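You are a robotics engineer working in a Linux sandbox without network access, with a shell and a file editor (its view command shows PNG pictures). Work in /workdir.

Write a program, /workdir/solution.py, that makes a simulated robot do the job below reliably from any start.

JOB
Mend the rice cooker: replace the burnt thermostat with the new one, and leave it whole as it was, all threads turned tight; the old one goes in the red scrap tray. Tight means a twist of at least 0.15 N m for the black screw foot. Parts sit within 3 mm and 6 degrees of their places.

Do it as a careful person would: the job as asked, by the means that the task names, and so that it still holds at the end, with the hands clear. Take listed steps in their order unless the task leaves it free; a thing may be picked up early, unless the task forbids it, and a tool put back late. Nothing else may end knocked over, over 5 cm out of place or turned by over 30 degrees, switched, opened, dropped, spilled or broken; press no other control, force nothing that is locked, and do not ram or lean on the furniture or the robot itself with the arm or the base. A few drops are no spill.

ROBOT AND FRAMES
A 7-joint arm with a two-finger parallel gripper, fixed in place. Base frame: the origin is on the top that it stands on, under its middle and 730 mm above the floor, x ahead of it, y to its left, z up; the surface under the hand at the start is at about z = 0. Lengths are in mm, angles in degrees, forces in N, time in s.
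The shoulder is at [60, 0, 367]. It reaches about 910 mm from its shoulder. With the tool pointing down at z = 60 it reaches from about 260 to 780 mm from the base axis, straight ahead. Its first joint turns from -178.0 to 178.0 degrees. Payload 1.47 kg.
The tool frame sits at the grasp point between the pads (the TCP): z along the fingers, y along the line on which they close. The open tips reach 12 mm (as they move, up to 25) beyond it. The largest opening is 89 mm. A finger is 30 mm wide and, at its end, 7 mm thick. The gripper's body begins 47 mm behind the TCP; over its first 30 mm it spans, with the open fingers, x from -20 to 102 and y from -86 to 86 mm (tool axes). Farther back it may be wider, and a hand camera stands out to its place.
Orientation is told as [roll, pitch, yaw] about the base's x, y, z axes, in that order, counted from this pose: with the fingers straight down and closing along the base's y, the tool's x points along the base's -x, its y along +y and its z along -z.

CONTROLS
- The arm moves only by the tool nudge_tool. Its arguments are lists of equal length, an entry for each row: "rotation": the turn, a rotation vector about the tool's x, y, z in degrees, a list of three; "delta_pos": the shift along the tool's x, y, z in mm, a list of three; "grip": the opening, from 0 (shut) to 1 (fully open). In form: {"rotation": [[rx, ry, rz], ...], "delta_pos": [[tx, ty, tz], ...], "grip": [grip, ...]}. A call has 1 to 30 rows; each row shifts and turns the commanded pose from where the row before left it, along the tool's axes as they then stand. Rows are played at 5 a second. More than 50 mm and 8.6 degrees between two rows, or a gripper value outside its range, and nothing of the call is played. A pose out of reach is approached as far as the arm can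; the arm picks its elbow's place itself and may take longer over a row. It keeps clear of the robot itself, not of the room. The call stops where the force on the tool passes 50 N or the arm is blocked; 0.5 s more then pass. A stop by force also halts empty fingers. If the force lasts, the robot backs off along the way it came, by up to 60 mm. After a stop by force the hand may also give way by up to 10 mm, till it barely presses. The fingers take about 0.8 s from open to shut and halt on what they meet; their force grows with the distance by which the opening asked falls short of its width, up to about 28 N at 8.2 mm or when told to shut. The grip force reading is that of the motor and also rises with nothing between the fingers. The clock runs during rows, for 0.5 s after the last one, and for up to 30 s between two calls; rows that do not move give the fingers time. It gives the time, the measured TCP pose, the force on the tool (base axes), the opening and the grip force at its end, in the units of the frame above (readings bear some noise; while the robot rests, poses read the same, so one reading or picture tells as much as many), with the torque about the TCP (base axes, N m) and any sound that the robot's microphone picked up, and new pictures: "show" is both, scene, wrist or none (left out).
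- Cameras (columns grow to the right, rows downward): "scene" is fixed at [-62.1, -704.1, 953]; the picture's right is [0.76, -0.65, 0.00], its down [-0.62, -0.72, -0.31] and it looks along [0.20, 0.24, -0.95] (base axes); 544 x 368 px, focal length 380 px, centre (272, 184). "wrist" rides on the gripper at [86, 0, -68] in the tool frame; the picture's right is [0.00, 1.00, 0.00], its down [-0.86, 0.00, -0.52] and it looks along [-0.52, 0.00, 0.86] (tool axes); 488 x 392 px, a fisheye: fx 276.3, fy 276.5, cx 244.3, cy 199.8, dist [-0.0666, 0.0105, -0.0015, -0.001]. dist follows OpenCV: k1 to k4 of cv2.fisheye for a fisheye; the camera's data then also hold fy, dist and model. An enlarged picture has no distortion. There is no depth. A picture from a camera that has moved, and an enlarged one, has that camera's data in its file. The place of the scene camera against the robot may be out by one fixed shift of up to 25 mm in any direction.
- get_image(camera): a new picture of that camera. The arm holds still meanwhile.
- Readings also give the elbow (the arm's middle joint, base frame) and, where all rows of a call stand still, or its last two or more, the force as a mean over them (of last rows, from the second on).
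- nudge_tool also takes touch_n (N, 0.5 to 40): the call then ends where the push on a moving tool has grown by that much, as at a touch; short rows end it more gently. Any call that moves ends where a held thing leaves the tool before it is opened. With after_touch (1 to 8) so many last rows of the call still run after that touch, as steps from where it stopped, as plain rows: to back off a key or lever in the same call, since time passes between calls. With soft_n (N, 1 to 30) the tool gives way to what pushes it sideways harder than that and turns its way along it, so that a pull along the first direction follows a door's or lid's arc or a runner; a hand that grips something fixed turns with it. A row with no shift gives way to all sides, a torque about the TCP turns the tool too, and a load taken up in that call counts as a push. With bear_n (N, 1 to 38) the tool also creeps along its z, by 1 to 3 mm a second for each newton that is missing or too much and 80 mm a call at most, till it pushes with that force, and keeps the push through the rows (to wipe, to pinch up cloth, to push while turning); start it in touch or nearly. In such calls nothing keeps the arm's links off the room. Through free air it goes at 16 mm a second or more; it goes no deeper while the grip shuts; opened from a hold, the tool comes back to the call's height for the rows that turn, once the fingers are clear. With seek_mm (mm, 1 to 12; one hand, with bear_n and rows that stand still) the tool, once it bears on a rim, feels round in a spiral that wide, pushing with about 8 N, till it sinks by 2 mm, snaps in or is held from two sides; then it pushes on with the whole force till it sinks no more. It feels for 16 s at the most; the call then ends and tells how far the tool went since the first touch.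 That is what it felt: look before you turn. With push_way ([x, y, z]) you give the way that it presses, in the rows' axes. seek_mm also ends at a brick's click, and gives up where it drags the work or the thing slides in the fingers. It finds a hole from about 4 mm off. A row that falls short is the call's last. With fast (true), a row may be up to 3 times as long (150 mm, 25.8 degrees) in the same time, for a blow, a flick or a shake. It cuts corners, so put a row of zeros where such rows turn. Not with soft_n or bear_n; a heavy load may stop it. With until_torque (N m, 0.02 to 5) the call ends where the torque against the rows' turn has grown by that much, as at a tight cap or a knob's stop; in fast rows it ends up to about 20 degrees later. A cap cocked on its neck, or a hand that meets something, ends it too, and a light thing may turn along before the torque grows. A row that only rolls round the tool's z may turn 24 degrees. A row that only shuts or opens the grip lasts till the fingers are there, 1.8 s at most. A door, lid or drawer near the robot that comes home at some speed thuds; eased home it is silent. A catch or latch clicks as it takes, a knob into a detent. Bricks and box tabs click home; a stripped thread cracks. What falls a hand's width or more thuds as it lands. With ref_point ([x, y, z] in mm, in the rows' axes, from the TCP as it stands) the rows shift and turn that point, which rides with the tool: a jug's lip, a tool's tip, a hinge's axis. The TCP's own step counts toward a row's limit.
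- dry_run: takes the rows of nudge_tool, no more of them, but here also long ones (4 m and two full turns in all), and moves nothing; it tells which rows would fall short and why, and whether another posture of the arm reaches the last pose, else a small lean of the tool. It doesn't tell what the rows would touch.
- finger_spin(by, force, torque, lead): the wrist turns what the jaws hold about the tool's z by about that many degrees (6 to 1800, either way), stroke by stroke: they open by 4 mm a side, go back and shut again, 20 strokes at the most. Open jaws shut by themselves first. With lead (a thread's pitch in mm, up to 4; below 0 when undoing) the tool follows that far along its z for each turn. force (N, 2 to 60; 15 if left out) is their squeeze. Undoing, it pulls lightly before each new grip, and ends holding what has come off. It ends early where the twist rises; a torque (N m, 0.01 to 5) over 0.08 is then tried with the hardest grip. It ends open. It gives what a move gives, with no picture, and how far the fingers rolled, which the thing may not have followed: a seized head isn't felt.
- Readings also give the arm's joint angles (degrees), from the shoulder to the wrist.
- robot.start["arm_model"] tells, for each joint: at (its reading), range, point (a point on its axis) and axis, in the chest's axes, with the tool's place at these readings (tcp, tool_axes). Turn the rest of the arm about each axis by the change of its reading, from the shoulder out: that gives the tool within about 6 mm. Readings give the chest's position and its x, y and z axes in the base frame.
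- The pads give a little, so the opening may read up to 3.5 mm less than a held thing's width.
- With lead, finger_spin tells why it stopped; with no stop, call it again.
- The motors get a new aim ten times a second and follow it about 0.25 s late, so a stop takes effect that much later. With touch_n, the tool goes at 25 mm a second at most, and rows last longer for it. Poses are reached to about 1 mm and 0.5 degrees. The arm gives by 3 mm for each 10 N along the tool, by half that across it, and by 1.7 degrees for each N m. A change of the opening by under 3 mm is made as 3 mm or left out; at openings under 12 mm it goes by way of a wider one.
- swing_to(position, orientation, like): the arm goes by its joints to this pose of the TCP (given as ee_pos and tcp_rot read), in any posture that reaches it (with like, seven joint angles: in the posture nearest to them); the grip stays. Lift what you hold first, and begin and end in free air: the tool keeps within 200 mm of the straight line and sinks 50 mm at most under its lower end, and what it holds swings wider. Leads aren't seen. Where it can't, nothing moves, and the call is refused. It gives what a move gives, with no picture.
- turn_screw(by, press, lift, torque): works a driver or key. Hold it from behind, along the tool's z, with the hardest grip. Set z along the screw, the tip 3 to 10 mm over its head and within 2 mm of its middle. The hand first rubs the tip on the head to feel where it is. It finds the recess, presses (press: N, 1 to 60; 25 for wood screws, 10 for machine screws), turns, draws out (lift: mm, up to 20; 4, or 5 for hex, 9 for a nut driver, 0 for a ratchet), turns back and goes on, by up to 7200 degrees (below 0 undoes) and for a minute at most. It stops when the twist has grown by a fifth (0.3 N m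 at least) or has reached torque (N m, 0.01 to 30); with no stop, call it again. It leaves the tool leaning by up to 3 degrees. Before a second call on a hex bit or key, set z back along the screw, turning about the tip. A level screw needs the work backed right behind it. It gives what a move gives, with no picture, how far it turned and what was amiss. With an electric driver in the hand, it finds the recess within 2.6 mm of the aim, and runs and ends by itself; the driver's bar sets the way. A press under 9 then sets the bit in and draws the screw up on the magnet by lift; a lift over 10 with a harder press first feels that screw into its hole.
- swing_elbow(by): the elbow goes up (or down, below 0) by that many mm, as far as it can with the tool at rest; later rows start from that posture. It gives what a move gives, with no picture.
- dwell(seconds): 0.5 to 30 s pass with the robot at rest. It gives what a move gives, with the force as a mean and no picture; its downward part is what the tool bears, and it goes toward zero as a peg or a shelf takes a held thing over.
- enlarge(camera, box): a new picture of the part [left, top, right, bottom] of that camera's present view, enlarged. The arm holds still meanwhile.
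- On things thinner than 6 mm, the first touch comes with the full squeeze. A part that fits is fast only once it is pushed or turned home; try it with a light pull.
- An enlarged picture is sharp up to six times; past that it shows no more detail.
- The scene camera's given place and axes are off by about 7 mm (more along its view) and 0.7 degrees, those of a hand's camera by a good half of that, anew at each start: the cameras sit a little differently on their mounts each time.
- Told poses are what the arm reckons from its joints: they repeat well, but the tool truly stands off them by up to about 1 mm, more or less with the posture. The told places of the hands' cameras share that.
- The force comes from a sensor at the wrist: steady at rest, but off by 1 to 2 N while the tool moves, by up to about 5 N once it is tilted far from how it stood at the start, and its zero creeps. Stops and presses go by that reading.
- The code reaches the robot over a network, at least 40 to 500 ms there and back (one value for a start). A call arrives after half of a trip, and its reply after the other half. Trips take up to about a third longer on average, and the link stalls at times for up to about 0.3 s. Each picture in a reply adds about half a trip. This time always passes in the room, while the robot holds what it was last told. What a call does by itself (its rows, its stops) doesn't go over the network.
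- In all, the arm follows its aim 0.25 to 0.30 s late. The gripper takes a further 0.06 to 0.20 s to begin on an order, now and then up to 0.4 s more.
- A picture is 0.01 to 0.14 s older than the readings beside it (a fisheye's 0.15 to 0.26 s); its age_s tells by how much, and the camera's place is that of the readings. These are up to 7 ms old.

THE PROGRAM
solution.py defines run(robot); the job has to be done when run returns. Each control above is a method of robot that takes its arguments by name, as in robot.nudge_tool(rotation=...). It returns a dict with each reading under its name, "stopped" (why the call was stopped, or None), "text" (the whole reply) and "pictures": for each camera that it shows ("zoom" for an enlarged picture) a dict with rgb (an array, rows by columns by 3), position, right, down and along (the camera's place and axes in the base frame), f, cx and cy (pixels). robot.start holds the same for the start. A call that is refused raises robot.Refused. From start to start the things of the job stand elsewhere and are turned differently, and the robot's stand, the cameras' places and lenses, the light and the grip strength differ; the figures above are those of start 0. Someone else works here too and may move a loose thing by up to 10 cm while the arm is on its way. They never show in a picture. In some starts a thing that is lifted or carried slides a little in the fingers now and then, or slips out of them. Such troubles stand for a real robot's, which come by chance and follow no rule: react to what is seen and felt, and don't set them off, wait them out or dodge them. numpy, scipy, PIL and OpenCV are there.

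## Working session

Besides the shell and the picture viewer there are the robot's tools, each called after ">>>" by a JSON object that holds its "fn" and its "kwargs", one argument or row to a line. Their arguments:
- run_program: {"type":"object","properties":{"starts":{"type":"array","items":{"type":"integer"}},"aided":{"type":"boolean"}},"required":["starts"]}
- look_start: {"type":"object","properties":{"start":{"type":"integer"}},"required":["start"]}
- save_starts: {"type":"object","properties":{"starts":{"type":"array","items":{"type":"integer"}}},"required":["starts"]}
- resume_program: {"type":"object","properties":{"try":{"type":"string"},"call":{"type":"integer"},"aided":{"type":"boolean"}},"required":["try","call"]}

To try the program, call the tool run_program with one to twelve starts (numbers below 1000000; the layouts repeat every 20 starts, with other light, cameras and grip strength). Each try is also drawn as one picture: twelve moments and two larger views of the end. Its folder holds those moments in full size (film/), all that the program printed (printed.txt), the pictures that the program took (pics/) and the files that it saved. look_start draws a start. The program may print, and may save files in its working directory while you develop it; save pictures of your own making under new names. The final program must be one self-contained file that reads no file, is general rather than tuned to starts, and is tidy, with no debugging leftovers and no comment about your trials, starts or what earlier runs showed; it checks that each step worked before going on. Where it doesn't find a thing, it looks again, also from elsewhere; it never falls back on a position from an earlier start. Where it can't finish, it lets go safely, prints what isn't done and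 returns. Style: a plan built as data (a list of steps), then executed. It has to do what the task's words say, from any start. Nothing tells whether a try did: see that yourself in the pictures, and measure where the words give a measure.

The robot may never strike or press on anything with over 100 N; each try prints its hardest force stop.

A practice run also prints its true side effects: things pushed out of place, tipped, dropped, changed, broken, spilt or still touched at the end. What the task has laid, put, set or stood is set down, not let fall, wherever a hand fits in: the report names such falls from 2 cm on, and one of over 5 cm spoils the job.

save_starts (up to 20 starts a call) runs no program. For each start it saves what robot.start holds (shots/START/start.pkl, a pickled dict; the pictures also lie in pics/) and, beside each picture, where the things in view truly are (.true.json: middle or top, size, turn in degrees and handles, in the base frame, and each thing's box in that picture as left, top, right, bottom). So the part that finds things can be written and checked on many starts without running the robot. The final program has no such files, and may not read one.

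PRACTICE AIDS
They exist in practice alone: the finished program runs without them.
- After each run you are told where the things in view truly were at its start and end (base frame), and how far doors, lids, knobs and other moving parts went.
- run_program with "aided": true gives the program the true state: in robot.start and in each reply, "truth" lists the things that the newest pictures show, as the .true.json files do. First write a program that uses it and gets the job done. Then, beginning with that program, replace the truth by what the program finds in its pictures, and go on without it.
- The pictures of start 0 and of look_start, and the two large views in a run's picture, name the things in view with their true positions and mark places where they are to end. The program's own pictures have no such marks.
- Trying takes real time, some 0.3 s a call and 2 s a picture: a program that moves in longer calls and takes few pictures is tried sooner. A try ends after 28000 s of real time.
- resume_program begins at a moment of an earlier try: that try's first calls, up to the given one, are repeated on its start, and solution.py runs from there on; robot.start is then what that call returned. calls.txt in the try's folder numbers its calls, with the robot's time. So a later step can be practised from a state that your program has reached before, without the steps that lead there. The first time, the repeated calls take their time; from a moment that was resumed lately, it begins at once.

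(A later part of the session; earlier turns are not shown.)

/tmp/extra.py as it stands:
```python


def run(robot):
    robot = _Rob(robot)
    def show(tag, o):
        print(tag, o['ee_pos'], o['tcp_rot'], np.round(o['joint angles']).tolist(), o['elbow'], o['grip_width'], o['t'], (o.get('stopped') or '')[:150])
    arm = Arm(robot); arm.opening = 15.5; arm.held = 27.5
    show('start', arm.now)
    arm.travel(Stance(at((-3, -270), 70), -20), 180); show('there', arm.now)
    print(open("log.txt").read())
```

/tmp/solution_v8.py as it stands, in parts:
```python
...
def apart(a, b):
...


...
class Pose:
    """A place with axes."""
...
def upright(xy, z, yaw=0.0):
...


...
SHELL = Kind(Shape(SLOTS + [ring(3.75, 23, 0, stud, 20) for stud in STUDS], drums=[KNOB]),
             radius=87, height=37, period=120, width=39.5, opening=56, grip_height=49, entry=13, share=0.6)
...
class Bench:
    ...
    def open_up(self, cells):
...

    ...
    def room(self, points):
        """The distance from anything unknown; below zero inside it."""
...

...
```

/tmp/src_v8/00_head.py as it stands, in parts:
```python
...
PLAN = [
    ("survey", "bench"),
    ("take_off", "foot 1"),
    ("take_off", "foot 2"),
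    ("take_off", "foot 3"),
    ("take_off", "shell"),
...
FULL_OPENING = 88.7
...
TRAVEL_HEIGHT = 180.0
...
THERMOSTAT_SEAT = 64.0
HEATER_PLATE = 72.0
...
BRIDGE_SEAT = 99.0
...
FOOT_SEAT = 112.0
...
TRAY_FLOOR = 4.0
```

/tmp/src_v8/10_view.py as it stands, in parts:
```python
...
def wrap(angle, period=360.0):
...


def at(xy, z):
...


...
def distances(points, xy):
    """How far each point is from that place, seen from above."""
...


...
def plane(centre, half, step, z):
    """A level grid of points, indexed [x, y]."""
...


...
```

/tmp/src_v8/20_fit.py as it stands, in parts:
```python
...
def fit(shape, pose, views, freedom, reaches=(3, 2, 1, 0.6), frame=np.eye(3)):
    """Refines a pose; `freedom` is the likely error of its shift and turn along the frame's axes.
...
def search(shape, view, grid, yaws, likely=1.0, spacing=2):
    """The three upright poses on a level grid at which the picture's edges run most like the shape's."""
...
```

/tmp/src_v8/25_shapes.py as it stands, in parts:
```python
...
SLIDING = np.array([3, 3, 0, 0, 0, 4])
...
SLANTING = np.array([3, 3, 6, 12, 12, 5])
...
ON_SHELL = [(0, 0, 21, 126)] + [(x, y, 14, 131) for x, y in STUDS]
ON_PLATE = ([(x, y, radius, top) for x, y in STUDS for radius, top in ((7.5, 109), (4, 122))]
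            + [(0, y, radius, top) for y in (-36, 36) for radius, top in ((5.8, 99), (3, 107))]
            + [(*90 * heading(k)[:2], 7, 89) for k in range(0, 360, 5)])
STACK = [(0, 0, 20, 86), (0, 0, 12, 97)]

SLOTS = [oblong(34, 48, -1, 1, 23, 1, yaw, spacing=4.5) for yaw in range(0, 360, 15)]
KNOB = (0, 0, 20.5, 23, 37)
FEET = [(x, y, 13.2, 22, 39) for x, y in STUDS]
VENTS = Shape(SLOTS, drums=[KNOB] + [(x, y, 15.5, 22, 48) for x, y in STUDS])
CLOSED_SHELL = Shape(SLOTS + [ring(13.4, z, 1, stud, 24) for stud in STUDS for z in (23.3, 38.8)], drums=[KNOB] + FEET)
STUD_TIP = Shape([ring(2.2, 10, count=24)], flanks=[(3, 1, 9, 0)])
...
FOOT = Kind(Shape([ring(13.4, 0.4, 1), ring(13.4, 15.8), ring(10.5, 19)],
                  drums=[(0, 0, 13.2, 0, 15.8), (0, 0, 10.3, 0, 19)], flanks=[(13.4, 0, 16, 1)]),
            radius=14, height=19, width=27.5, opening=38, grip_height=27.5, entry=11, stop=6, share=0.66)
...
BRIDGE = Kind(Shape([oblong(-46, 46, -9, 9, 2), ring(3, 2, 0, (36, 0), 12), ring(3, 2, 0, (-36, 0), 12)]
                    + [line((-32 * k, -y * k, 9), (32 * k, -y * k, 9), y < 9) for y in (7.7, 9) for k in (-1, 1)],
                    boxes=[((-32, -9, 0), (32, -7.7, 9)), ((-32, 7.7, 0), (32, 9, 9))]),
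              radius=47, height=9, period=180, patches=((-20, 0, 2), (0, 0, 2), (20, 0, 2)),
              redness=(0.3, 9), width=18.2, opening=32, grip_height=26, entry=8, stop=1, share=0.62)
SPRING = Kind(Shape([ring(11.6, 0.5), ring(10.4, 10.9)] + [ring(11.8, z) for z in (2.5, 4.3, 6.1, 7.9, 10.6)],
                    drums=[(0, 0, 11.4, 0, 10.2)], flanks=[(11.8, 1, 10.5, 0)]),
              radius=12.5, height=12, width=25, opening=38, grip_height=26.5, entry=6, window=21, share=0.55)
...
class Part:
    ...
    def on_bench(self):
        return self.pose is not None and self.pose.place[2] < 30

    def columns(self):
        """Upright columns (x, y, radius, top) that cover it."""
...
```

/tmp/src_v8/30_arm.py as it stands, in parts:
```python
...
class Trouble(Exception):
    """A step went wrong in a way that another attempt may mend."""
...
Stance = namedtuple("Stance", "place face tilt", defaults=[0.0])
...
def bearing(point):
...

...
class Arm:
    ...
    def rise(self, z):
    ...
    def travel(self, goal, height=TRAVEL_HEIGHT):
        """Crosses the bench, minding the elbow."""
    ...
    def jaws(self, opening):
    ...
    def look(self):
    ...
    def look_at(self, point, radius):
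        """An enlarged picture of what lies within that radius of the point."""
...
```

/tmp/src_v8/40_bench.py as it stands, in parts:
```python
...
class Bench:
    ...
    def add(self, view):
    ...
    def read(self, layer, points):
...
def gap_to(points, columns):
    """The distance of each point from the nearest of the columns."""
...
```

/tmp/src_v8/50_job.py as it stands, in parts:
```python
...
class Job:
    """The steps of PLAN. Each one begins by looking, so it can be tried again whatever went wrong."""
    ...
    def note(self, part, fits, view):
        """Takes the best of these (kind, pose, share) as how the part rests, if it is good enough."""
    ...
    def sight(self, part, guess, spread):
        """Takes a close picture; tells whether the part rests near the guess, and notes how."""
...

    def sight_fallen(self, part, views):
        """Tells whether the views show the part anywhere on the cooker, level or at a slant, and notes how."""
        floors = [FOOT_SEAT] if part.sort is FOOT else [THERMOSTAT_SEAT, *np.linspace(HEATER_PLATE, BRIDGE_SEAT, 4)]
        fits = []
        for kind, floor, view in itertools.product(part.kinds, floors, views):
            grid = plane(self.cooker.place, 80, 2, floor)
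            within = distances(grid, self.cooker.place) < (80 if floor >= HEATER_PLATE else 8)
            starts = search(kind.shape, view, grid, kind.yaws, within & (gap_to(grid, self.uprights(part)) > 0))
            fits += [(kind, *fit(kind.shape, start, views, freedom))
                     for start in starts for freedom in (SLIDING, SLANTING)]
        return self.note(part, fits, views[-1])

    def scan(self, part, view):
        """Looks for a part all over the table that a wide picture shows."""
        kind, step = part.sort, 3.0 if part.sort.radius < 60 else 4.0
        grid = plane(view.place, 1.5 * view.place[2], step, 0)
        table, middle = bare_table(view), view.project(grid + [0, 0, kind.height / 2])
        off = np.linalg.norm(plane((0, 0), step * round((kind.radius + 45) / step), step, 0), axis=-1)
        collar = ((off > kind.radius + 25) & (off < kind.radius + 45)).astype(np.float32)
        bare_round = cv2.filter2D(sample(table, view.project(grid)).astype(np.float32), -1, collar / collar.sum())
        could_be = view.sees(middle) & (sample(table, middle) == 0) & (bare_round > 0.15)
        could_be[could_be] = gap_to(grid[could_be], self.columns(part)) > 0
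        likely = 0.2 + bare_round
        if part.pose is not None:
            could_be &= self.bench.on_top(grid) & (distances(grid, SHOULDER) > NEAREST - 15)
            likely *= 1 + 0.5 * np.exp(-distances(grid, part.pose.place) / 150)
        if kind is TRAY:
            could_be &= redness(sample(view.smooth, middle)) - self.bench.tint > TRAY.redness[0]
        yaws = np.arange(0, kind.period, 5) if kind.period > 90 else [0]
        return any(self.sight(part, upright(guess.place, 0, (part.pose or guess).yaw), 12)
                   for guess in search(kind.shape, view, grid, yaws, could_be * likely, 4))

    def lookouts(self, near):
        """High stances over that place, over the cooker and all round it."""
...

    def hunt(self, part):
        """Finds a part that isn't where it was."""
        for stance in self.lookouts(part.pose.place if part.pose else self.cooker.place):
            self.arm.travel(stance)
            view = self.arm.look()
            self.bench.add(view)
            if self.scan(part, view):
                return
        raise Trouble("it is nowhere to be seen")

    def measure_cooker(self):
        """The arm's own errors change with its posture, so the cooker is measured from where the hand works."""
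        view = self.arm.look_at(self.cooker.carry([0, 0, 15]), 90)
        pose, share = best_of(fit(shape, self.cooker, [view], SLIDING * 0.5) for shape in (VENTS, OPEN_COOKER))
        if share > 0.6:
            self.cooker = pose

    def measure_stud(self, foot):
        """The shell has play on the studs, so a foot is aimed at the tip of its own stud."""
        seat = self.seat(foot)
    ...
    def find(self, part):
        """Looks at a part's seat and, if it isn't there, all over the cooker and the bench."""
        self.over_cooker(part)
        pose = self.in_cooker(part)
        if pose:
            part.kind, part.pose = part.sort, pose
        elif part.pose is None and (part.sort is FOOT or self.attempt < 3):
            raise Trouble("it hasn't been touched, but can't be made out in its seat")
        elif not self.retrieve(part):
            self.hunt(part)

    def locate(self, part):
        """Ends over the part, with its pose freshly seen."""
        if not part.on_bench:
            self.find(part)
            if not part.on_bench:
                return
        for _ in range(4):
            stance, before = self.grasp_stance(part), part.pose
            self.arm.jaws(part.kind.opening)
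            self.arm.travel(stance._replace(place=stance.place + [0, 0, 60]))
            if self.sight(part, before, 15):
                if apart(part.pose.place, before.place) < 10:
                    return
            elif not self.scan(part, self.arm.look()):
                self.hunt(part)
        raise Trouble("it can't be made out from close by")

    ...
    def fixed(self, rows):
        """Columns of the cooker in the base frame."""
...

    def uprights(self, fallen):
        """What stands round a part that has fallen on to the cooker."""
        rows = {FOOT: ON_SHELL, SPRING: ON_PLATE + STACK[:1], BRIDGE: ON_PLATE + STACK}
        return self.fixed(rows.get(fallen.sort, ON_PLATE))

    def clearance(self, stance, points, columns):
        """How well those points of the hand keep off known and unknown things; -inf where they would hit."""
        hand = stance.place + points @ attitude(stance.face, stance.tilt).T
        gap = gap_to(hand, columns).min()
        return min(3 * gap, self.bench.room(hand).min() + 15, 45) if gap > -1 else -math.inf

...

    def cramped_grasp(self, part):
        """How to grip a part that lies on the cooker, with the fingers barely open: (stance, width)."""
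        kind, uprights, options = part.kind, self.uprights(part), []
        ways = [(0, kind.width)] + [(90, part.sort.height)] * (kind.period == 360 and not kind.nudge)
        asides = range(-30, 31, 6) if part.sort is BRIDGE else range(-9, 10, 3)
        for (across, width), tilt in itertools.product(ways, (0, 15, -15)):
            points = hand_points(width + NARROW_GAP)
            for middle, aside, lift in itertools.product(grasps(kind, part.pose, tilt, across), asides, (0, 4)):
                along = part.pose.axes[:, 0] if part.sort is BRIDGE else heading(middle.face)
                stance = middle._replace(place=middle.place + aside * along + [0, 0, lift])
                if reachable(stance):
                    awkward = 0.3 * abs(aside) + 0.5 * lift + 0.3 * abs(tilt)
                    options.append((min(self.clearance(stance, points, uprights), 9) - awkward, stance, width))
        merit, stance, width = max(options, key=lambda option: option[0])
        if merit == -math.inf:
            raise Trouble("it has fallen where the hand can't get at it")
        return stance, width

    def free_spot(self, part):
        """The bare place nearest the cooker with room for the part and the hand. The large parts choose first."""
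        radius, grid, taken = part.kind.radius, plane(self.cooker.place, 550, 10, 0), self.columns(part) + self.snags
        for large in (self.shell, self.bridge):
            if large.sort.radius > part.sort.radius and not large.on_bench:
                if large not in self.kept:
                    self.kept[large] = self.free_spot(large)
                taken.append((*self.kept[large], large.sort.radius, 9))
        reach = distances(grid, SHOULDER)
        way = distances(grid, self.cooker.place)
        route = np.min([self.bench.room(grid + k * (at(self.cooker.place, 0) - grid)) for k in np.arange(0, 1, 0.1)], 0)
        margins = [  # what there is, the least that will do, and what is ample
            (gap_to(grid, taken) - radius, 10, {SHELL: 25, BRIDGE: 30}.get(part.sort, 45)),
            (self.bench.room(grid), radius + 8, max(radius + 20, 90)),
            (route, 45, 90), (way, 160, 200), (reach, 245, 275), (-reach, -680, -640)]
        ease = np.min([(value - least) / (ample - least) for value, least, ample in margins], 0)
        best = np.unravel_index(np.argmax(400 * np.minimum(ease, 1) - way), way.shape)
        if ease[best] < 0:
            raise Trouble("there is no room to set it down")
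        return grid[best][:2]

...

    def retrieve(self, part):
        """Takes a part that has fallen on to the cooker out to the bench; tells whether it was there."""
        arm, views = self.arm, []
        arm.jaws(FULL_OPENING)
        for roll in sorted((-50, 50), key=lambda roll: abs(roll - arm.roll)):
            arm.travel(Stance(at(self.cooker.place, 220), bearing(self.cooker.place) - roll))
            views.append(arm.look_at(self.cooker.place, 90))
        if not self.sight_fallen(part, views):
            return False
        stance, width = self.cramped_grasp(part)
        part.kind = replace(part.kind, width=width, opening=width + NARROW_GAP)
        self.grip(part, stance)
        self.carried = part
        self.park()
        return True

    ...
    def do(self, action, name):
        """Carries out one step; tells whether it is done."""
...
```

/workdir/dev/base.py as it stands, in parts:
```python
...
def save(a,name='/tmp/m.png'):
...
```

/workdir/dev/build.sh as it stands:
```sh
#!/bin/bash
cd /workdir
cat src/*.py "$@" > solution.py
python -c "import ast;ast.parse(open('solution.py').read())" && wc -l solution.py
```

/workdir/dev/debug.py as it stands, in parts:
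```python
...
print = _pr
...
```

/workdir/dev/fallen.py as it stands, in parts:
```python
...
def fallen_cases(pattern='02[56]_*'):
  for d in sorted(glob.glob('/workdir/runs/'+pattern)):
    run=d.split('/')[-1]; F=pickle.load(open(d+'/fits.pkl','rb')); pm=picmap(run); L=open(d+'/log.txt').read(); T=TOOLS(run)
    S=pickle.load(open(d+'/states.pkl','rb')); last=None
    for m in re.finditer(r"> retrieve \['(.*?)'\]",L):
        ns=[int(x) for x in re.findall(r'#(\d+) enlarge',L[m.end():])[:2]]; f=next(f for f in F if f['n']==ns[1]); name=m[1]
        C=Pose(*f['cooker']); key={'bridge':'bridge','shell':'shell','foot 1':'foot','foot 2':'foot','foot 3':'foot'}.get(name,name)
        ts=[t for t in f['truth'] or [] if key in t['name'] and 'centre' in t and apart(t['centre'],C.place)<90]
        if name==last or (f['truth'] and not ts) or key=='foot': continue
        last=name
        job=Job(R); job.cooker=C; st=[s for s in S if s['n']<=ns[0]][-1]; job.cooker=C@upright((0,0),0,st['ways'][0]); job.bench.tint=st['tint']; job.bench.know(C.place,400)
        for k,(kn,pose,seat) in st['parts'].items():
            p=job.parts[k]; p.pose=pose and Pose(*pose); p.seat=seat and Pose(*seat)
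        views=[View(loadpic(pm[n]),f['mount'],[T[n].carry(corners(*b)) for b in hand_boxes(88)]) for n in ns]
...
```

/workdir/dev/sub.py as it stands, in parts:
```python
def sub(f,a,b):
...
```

```bash
cd /workdir && python - <<'E'
exec(open('/workdir/dev/sub.py').read())
sub('25_shapes.py','self.pose.place[2] < 30','self.pose.place[2] < TRAY_FLOOR + 1')
sub('25_shapes.py','''STACK = [(0, 0, 20, 86), (0, 0, 12, 97)]
''','''STACK = [(0, 0, 20, 86), (0, 0, 12, 97)]

# Where a fallen part may lie off the table: round a place, on levels (height, radius), among columns.
Perch = namedtuple("Perch", "place levels uprights")
PLATE_LEVELS = [(THERMOSTAT_SEAT, 8)] + [(z, 80) for z in np.linspace(HEATER_PLATE, BRIDGE_SEAT, 4)]
BENCH_LEVELS = [(z, 110) for z in (6.5, 15, 23.5, 31)]
''')
s=open('src/50_job.py').read()
a=s.index('    def sight_fallen('); b=s.index('    def scan(')
s=s[:a]+'''    def sight_fallen(self, part, perch, views):
        """Tells whether the views show the part anywhere on the perch, level or at a slant, and notes how."""
        fits = []
        for kind, (height, radius), view in itertools.product(part.kinds, perch.levels, views):
            grid = plane(perch.place, radius, 2, height)
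            free = (distances(grid, perch.place) < radius) & (gap_to(grid, perch.uprights) > 0)
            fits += [(kind, *fit(kind.shape, start, views, freedom))
                     for start in search(kind.shape, view, grid, kind.yaws, free) for freedom in (SLIDING, SLANTING)]
        return self.note(part, fits, views[-1])

'''+s[b:]
a=s.index('    def hunt('); b=s.index('    def measure_cooker(')
s=s[:a]+'''    def hunt(self, part):
        """Finds a part that isn't where it was: on the table or, failing that, on top of the things that lie there."""
        kind, last = part.kind, part.pose
        for stance in self.lookouts(last.place if last else self.cooker.place):
            self.arm.travel(stance)
            view = self.arm.look()
            self.bench.add(view)
            if self.scan(part, view):
                self.arm.travel(next(self.lookouts(part.pose.place)))
                if self.sight(part, part.pose, 12):
                    return
                part.kind, part.pose = kind, last
        places = [last.place] if last and part is not self.tray else []
        if places and self.shell.on_bench and part is not self.shell:
            places.append(self.shell.pose.place)
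        if not any(self.retrieve(part, Perch(at(place, 15), BENCH_LEVELS, self.columns(part))) for place in places):
            raise Trouble("it is nowhere to be seen")

'''+s[b:]
a=s.index('    def uprights('); b=s.index('    def clearance(')
s=s[:a]+'''    def cooker_perch(self, fallen):
        """Where that part can lie if it has fallen on to the cooker."""
        if fallen.sort is FOOT:
            return Perch(self.cooker.place, [(FOOT_SEAT, 80)], self.fixed(ON_SHELL))
        under = {SPRING: STACK[:1], BRIDGE: STACK}.get(fallen.sort, [])
        return Perch(self.cooker.place, PLATE_LEVELS, self.fixed(ON_PLATE + under))

'''+s[b:]
open('src/50_job.py','w').write(s)
sub('50_job.py','elif not self.retrieve(part):','elif not self.retrieve(part, self.cooker_perch(part)):')
sub('50_job.py','''            self.arm.jaws(part.kind.opening)
            self.arm.travel(stance._replace(place=stance.place + [0, 0, 60]))''','''            self.arm.rise(TRAVEL_HEIGHT)
            self.arm.jaws(part.kind.opening)
            self.arm.travel(stance._replace(place=stance.place + [0, 0, 60]))''')
sub('50_job.py','''    def cramped_grasp(self, part):
        """How to grip a part that lies on the cooker, with the fingers barely open: (stance, width)."""
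        kind, uprights, options = part.kind, self.uprights(part), []
''','''    def cramped_grasp(self, part, uprights):
        """How to grip a part that lies among those columns, with the fingers barely open: (stance, width)."""
        kind, options = part.kind, []
''')
s=open('src/50_job.py').read()
a=s.index('    def retrieve('); b=s.index('        part.kind = replace(part.kind, width=width')
s=s[:a]+'''    def retrieve(self, part, perch):
        """Takes a part that has fallen on to a perch out to a free spot; tells whether it was there."""
        arm, views = self.arm, []
        arm.jaws(FULL_OPENING)
        for roll in sorted((-50, 50), key=lambda roll: abs(roll - arm.roll)):
            arm.travel(Stance(at(perch.place, 220), bearing(perch.place) - roll))
            views.append(arm.look_at(perch.place, perch.levels[-1][1] + 10))
        if not self.sight_fallen(part, perch, views):
            return False
        stance, width = self.cramped_grasp(part, perch.uprights)
'''+s[b:]
open('src/50_job.py','w').write(s)
E
grep -n "def plane" -A8 src/10_view.py; grep -n "def peaks" -A12 src/10_view.py; grep -n "on_bench" src/*.py | cut -c1-170
```

```text
102:def plane(centre, half, step, z):
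103-    """A level grid of points, indexed [x, y]."""
104-    line = np.arange(-half, half + step / 2, step)
105-    x, y = np.meshgrid(centre[0] + line, centre[1] + line, indexing="ij")
106-    return np.dstack([x, y, np.full_like(x, z, float)])
107-
108-
109-def peaks(score, count, spacing):
110-    """Indices of the highest well-separated local maxima."""
109:def peaks(score, count, spacing):
110-    """Indices of the highest well-separated local maxima."""
111-    top = score == ndimage.maximum_filter(score, size=2 * int(spacing) + 1)
112-    found = np.argwhere(top & (score > 0))
113-    return [tuple(i) for i in found[np.argsort(-score[tuple(found.T)])[:count]]]
114-
115-
116-def cooker_guesses(view):
117-    """Places where a picture shows a pale disc with three dark feet: (match, place, yaw), best first."""
118-    step = 4.0
119-    grid = plane((0, 0), 900, step, FOOT_SEAT + 8)
120-    colour, seen = view.flatten(grid)
121-    grey = np.where(seen, np.sqrt(colour[..., :2].mean(-1)), 8).astype(np.float32)
src/25_shapes.py:147:    def on_bench(self):
src/50_job.py:104:        if places and self.shell.on_bench and part is not self.shell:
src/50_job.py:169:        if not part.on_bench:
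src/50_job.py:171:            if not part.on_bench:
src/50_job.py:205:        others = [part for part in self.parts.values() if part is not without and part.on_bench]
src/50_job.py:274:            if large.sort.radius > part.sort.radius and not large.on_bench:
src/50_job.py:331:        if part.on_bench:
src/50_job.py:423:            if other not in (part, self.tray) and other.on_bench:
src/50_job.py:604:        if not part.on_bench:
src/50_job.py:606:        if not part.on_bench:
src/50_job.py:729:                if self.attempt > 1 and part and part.on_bench:
```

```bash
cd /workdir && python - <<'E'
exec(open('/workdir/dev/sub.py').read())
sub('50_job.py','''        route = np.min([self.bench.room(grid + k * (at(self.cooker.place, 0) - grid)) for k in np.arange(0, 1, 0.1)], 0)
''','''        route = np.array([grid + k * (at(self.cooker.place, 0) - grid) for k in np.arange(0, 1, 0.1)])
''')
sub('50_job.py','''            (route, 45, 90), (way, 160, 200), (reach, 245, 275), (-reach, -680, -640)]
''','''            (self.bench.room(route).min(0), 45, 90), (way, 160, 200), (reach, 245, 275), (-reach, -680, -640)]
        if part.sort not in (FOOT, SHELL):      # these are better carried past the shell than over it
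            shell = self.shell.pose.place if self.shell.on_bench else self.kept[self.shell]
            margins.append((distances(route, shell).min(0), -100, SHELL.radius + 50))
''')
E
dev/build.sh dev/debug.py; ls runs/*/states.pkl | tr '\n' ' ' | sed 's/runs\///g; s/\/states.pkl//g' | tail -c 1200
cat > /tmp/spots.py <<'E'
import pickle,glob,sys,numpy as np,importlib.util,os,types
os.chdir('/tmp')
def load(p):
    m=types.ModuleType('m'); sys.modules['m']=m; exec(compile(open(p).read()+open('/workdir/dev/debug.py').read().split('class _Rob')[0],p,'exec'),m.__dict__); return m
old=load('/tmp/solution_v8.py')
open('/tmp/new.py','w').write(''.join(open(f).read() for f in sorted(glob.glob('/workdir/src/*.py')))); new=load('/tmp/new.py')
seen={}
for f in sorted(glob.glob('/workdir/runs/0*/states.pkl'),reverse=True):
    n=int(f.split('start')[1].split('/')[0])%20
    if n in seen: continue
    S=pickle.load(open(f,'rb'))
    if S[0]['step'][1]!='foot 1': continue
    seen[n]=1; st=S[0]
    for m in (old,new):
        R=types.SimpleNamespace(start=dict(ee_pos=[0,0,0],tcp_rot=[0,0,0]))
        job=m.Job(R); up=lambda p: None if p is None else m.Pose(*p)
        job.cooker=up(st['cooker'])@m.upright((0,0),0,st['ways'][0])
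        job.bench.open_up(np.unpackbits(st["bare"])[:job.bench.bare.size].reshape(job.bench.bare.shape) > 0)
        for k in ('tray','new thermostat'): job.parts[k].pose=up(st['parts'][k][1])
        out=[]
        for k in ('foot 1','foot 2','foot 3','shell','bridge','spring'):
            p=job.parts[k]; s=job.free_spot(p); p.pose=m.upright(s,0)
            t=f"{k[0]}{k[-1]} {m.apart(s,job.cooker.place):.0f}"
            if k in('bridge','spring'):
                line=np.linspace(s,job.cooker.place[:2],30); t+=f"/past {np.linalg.norm(line-job.shell.pose.place[:2],axis=1).min():.0f}/room {job.bench.room(np.array([s]))[0]:.0f}/reach {m.apart(s,m.SHOULDER):.0f}"
            out.append(t)
        print(n,'old' if m is old else 'new',' | '.join(out))
E
python /tmp/spots.py
```

```text
1877 solution.py
019_start112 019_start113 019_start114 019_start115 019_start116 019_start117 019_start118 019_start119 019_start120 019_start121 019_start122 019_start123 021_start122 022_start122 023_start122 024_start124 024_start125 024_start126 024_start127 024_start128 024_start129 024_start130 024_start131 024_start133 024_start137 024_start138 024_start142 025_start126 026_start140 026_start141 026_start143 026_start144 026_start145 026_start146 026_start147 026_start148 026_start149 026_start150 026_start151 026_start152 027_start140 028_start144 029_start148 030_start151 031_start152 032_start200 032_start201 032_start202 032_start203 032_start204 032_start205 032_start206 032_start207 032_start208 032_start209 032_start210 032_start211 034_start212 035_start212 035_start224 035_start225 035_start226 035_start227 035_start228 035_start229 035_start230 035_start231 035_start232 035_start233 035_start234 14 old f1 202 | f2 282 | f3 192 | sl 222 | be 292/past 173/room 223/reach 633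 | sg 192/past 222/room 81/reach 400
14 new f1 202 | f2 282 | f3 192 | sl 222 | be 292/past 173/room 223/reach 633 | sg 192/past 222/room 81/reach 400
13 old f1 200 | f2 269 | f3 269 | sl 228 | be 220/past 228/room 90/reach 548 | sg 186/past 228/room 80/reach 494
13 new f1 200 | f2 269 | f3 269 | sl 228 | be 220/past 228/room 90/reach 548 | sg 186/past 228/room 80/reach 494
12 old f1 258 | f2 292 | f3 333 | sl 256 | be 206/past 256/room 92/reach 497 | sg 228/past 253/room 140/reach 506
12 new f1 258 | f2 292 | f3 333 | sl 256 | be 206/past 256/room 92/reach 497 | sg 228/past 253/room 140/reach 506
11 old f1 206 | f2 256 | f3 270 | sl 222 | be 202/past 184/room 210/reach 371 | sg 205/past 218/room 196/reach 389
11 new f1 206 | f2 256 | f3 270 | sl 222 | be 202/past 184/room 210/reach 371 | sg 205/past 218/room 196/reach 389
10 old f1 198 | f2 326 | f3 297 | sl 222 | be 222/past 153/room 187/reach 551 | sg 184/past 187/room 233/reach 568
10 new f1 198 | f2 326 | f3 297 | sl 222 | be 222/past 153/room 187/reach 551 | sg 184/past 187/room 233/reach 568
9 old f1 260 | f2 192 | f3 292 | sl 222 | be 202/past 222/room 99/reach 588 | sg 306/past 154/room 126/reach 570
9 new f1 260 | f2 192 | f3 292 | sl 222 | be 202/past 222/room 99/reach 588 | sg 306/past 154/room 126/reach 570
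8 old f1 192 | f2 292 | f3 335 | sl 222 | be 270/past 220/room 121/reach 572 | sg 201/past 216/room 142/reach 499
8 new f1 192 | f2 292 | f3 335 | sl 222 | be 270/past 220/room 121/reach 572 | sg 201/past 216/room 142/reach 499
7 old f1 200 | f2 220 | f3 220 | sl 222 | be 213/past 222/room 92/reach 397 | sg 262/past 130/room 176/reach 562
7 new f1 200 | f2 220 | f3 220 | sl 222 | be 213/past 222/room 92/reach 397 | sg 269/past 134/room 176/reach 572
6 old f1 197 | f2 246 | f3 264 | sl 210 | be 200/past 210/room 167/reach 380 | sg 250/past 210/room 127/reach 312
6 new f1 197 | f2 246 | f3 264 | sl 210 | be 200/past 210/room 167/reach 380 | sg 250/past 210/room 127/reach 312
5 old f1 300 | f2 301 | f3 218 | sl 230 | be 204/past 230/room 90/reach 519 | sg 320/past 180/room 167/reach 532
5 new f1 300 | f2 301 | f3 218 | sl 230 | be 204/past 230/room 90/reach 519 | sg 320/past 180/room 167/reach 532
4 old f1 200 | f2 262 | f3 319 | sl 222 | be 214/past 222/room 98/reach 427 | sg 322/past 222/room 99/reach 488
4 new f1 200 | f2 262 | f3 319 | sl 222 | be 214/past 222/room 98/reach 427 | sg 322/past 222/room 99/reach 488
3 old f1 260 | f2 200 | f3 295 | sl 222 | be 212/past 160/room 199/reach 517 | sg 280/past 180/room 171/reach 586
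3 new f1 260 | f2 200 | f3 295 | sl 222 | be 212/past 160/room 199/reach 517 | sg 280/past 180/room 171/reach 586
2 old f1 205 | f2 206 | f3 269 | sl 210 | be 202/past 201/room 130/reach 301 | sg 278/past 115/room 175/reach 475
2 new f1 205 | f2 206 | f3 269 | sl 210 | be 202/past 201/room 130/reach 301 | sg 295/past 190/room 109/reach 374
1 old f1 200 | f2 200 | f3 198 | sl 222 | be 202/past 217/room 214/reach 628 | sg 268/past 125/room 127/reach 541
1 new f1 200 | f2 200 | f3 198 | sl 222 | be 202/past 217/room 214/reach 628 | sg 269/past 222/room 111/reach 528
0 old f1 200 | f2 220 | f3 269 | sl 222 | be 201/past 183/room 265/reach 564 | sg 257/past 207/room 225/reach 637
0 new f1 200 | f2 220 | f3 269 | sl 222 | be 201/past 183/room 265/reach 564 | sg 257/past 207/room 225/reach 637
18 old f1 200 | f2 201 | f3 269 | sl 226 | be 214/past 226/room 93/reach 390 | sg 190/past 193/room 205/reach 436
18 new f1 200 | f2 201 | f3 269 | sl 226 | be 214/past 226/room 93/reach 390 | sg 190/past 193/room 205/reach 436
17 old f1 202 | f2 230 | f3 269 | sl 222 | be 201/past 183/room 257/reach 572 | sg 269/past 193/room 189/reach 639
17 new f1 202 | f2 230 | f3 269 | sl 222 | be 201/past 183/room 257/reach 572 | sg 269/past 193/room 189/reach 639
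19 old f1 220 | f2 253 | f3 192 | sl 222 | be 209/past 222/room 100/reach 493 | sg 273/past 222/room 90/reach 480
19 new f1 220 | f2 253 | f3 192 | sl 222 | be 209/past 222/room 100/reach 493 | sg 273/past 222/room 90/reach 480
16 old f1 205 | f2 280 | f3 282 | sl 222 | be 208/past 162/room 248/reach 452 | sg 292/past 112/room 140/reach 466
16 new f1 205 | f2 280 | f3 282 | sl 222 | be 208/past 162/room 248/reach 452 | sg 300/past 158/room 193/reach 521
15 old f1 191 | f2 314 | f3 348 | sl 222 | be 244/past 151/room 166/reach 514 | sg 191/past 172/room 227/reach 516
15 new f1 191 | f2 314 | f3 348 | sl 222 | be 244/past 151/room 166/reach 514 | sg 191/past 172/room 227/reach 516
```

```bash
cd /workdir && python - <<'E'
exec(open('/workdir/dev/sub.py').read())
sub('50_job.py','''        route = np.array([grid + k * (at(self.cooker.place, 0) - grid) for k in np.arange(0, 1, 0.1)])
''','''        route = np.min([self.bench.room(grid + k * (at(self.cooker.place, 0) - grid)) for k in np.arange(0, 1, 0.1)], 0)
''')
sub('50_job.py','''            (self.bench.room(route).min(0), 45, 90), (way, 160, 200), (reach, 245, 275), (-reach, -680, -640)]
        if part.sort not in (FOOT, SHELL):      # these are better carried past the shell than over it
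            shell = self.shell.pose.place if self.shell.on_bench else self.kept[self.shell]
            margins.append((distances(route, shell).min(0), -100, SHELL.radius + 50))
''','''            (route, 45, 90), (way, 160, 200), (reach, 245, 275), (-reach, -680, -640)]
''')
E
dev/build.sh dev/debug.py; sed -n 255,275p runs/042_start243/calls.txt | tr '\n' ';'
```

```text
1874 solution.py
255 470.3 s nudge_tool;256 472.4 s nudge_tool;257 474.1 s nudge_tool;258 475.6 s nudge_tool;259 477.0 s nudge_tool;260 480.0 s nudge_tool;261 481.1 s nudge_tool;262 483.1 s nudge_tool;263 484.8 s nudge_tool;264 485.8 s nudge_tool;265 487.2 s nudge_tool;266 488.2 s nudge_tool;267 489.2 s nudge_tool;268 491.7 s nudge_tool;269 492.0 s enlarge;270 492.5 s enlarge;271 494.5 s nudge_tool;272 495.5 s nudge_tool;273 497.3 s nudge_tool;274 497.6 s enlarge;275 501.6 s nudge_tool;
```

>>> {"fn": "run_program", "kwargs": {
  "starts": [243]
}}

```text
start 243: the program ran to its end; ended at 1146 s after 655 calls; force stops 0; side effects: none; picture: runs/043_start243/film.png
truly, at the start (base frame, mm): new thermostat middle [579.0, -288.0, 14.0], turned 42.0 degrees; cream base shell middle [493.0, -115.0, 107.0], turned -45.0 degrees; black screw foot middle [535.0, -73.0, 121.0], turned -45.0 degrees; black screw foot middle [508.0, -173.0, 121.0], turned -45.0 degrees; black screw foot middle [435.0, -100.0, 121.0], turned -45.0 degrees; scrap tray top [710.0, -263.0, 4.0], turned 173.0 degrees; red scrap tray middle [710.0, -263.0, 13.0], turned 173.0 degrees
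truly, at the end (base frame, mm): cream base shell middle [493.0, -115.0, 107.0], turned -45.0 degrees; black screw foot middle [535.0, -73.0, 122.0], turned -178.0 degrees; black screw foot middle [508.0, -173.0, 122.0], turned 127.0 degrees; black screw foot middle [435.0, -100.0, 122.0], turned -134.0 degrees; burnt thermostat middle [710.0, -262.0, 18.0], turned -97.0 degrees; scrap tray top [710.0, -263.0, 4.0], turned 173.0 degrees; red scrap tray middle [710.0, -263.0, 13.0], turned 173.0 degrees; rice cooker leaflet middle [776.0, -30.0, 133.0], turned -50.0 degrees
The rice cooker is mended.
cpu 17
```

```bash
cd /workdir && cat > /tmp/b.py <<'E'
def body(job, robot):
    print("at", robot.start["ee_pos"], robot.start["grip_width"])
    job.shell.pose = upright((312, -246), 0, job.shell.pose.yaw + wrap(-80 - 45 - job.shell.pose.yaw, 120) * 0)
    for k, xy in enumerate([(483, 85), (372, -385), (563, -366)]):
        job.parts[f"foot {k+1}"].pose = upright(xy, 0)
    job.bridge.pose = upright(robot.start["ee_pos"], TRAVEL_HEIGHT, 0)
    for action, name in PLAN[5:11]:
        if not job.do(action, name):
            print("FAILED", action, name)
            break
E
python - <<'E'
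import pickle
S=pickle.load(open('/workdir/runs/043_start243/states.pkl','rb'))
print([(i,s['step'][1]) for i,s in enumerate(S)])
print({k:(v[1][0].round() if v[1] else None) for k,v in S[4]['parts'].items()})
E
python dev/resume.py 043_start243 4 /tmp/b.py
```

```text
[(0, 'foot 1'), (1, 'foot 2'), (2, 'foot 3'), (3, 'shell'), (4, 'bridge'), (5, 'spring'), (6, 'burnt thermostat'), (7, 'new thermostat'), (8, 'spring'), (9, 'bridge'), (10, 'shell'), (11, 'foot 1'), (12, 'foot 2'), (13, 'foot 3'), (14, 'burnt thermostat')]
{'foot 1': array([484.,  84.,   0.]), 'foot 2': array([ 563., -365.,    0.]), 'foot 3': array([ 373., -384.,    0.]), 'shell': array([ 314., -246.,    0.]), 'bridge': None, 'spring': None, 'burnt thermostat': None, 'new thermostat': array([ 579., -288.,    0.]), 'tray': array([ 711., -263.,    0.])}
1895 solution.py
[(0, 29, 'foot 1'), (1, 98, 'foot 2'), (2, 169, 'foot 3'), (3, 239, 'shell'), (4, 259, 'bridge'), (5, 277, 'spring'), (6, 296, 'burnt thermostat'), (7, 321, 'new thermostat'), (8, 350, 'spring'), (9, 379, 'bridge'), (10, 412, 'shell'), (11, 437, 'foot 1'), (12, 506, 'foot 2'), (13, 572, 'foot 3'), (14, 651, 'burnt thermostat')]
```

>>> {"fn": "resume_program", "kwargs": {
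  "try": "042_start243",
  "call": 267
}}

```text
start 243: the program ran to its end; ended at 1815 s after 756 calls; force stops 0; side effects: none; picture: runs/044_start243/film.png
truly, at the start (base frame, mm): new thermostat middle [579.0, -288.0, 14.0], turned 42.0 degrees; cream base shell middle [493.0, -115.0, 107.0], turned -45.0 degrees; black screw foot middle [535.0, -73.0, 121.0], turned -45.0 degrees; black screw foot middle [508.0, -173.0, 121.0], turned -45.0 degrees; black screw foot middle [435.0, -100.0, 121.0], turned -45.0 degrees; scrap tray top [710.0, -263.0, 4.0], turned 173.0 degrees; red scrap tray middle [710.0, -263.0, 13.0], turned 173.0 degrees
truly, at the end (base frame, mm): 
at [465.6, -304.3, 189.5] 16.1
take_off spring: it slipped out of the fingers
take_off spring: it is nowhere to be seen
take_off spring: it is nowhere to be seen
take_off spring: it is nowhere to be seen
take_off spring: it is nowhere to be seen
take_off spring: it is nowhere to be seen
take_off spring: it is nowhere to be seen
FAILED take_off spring
```

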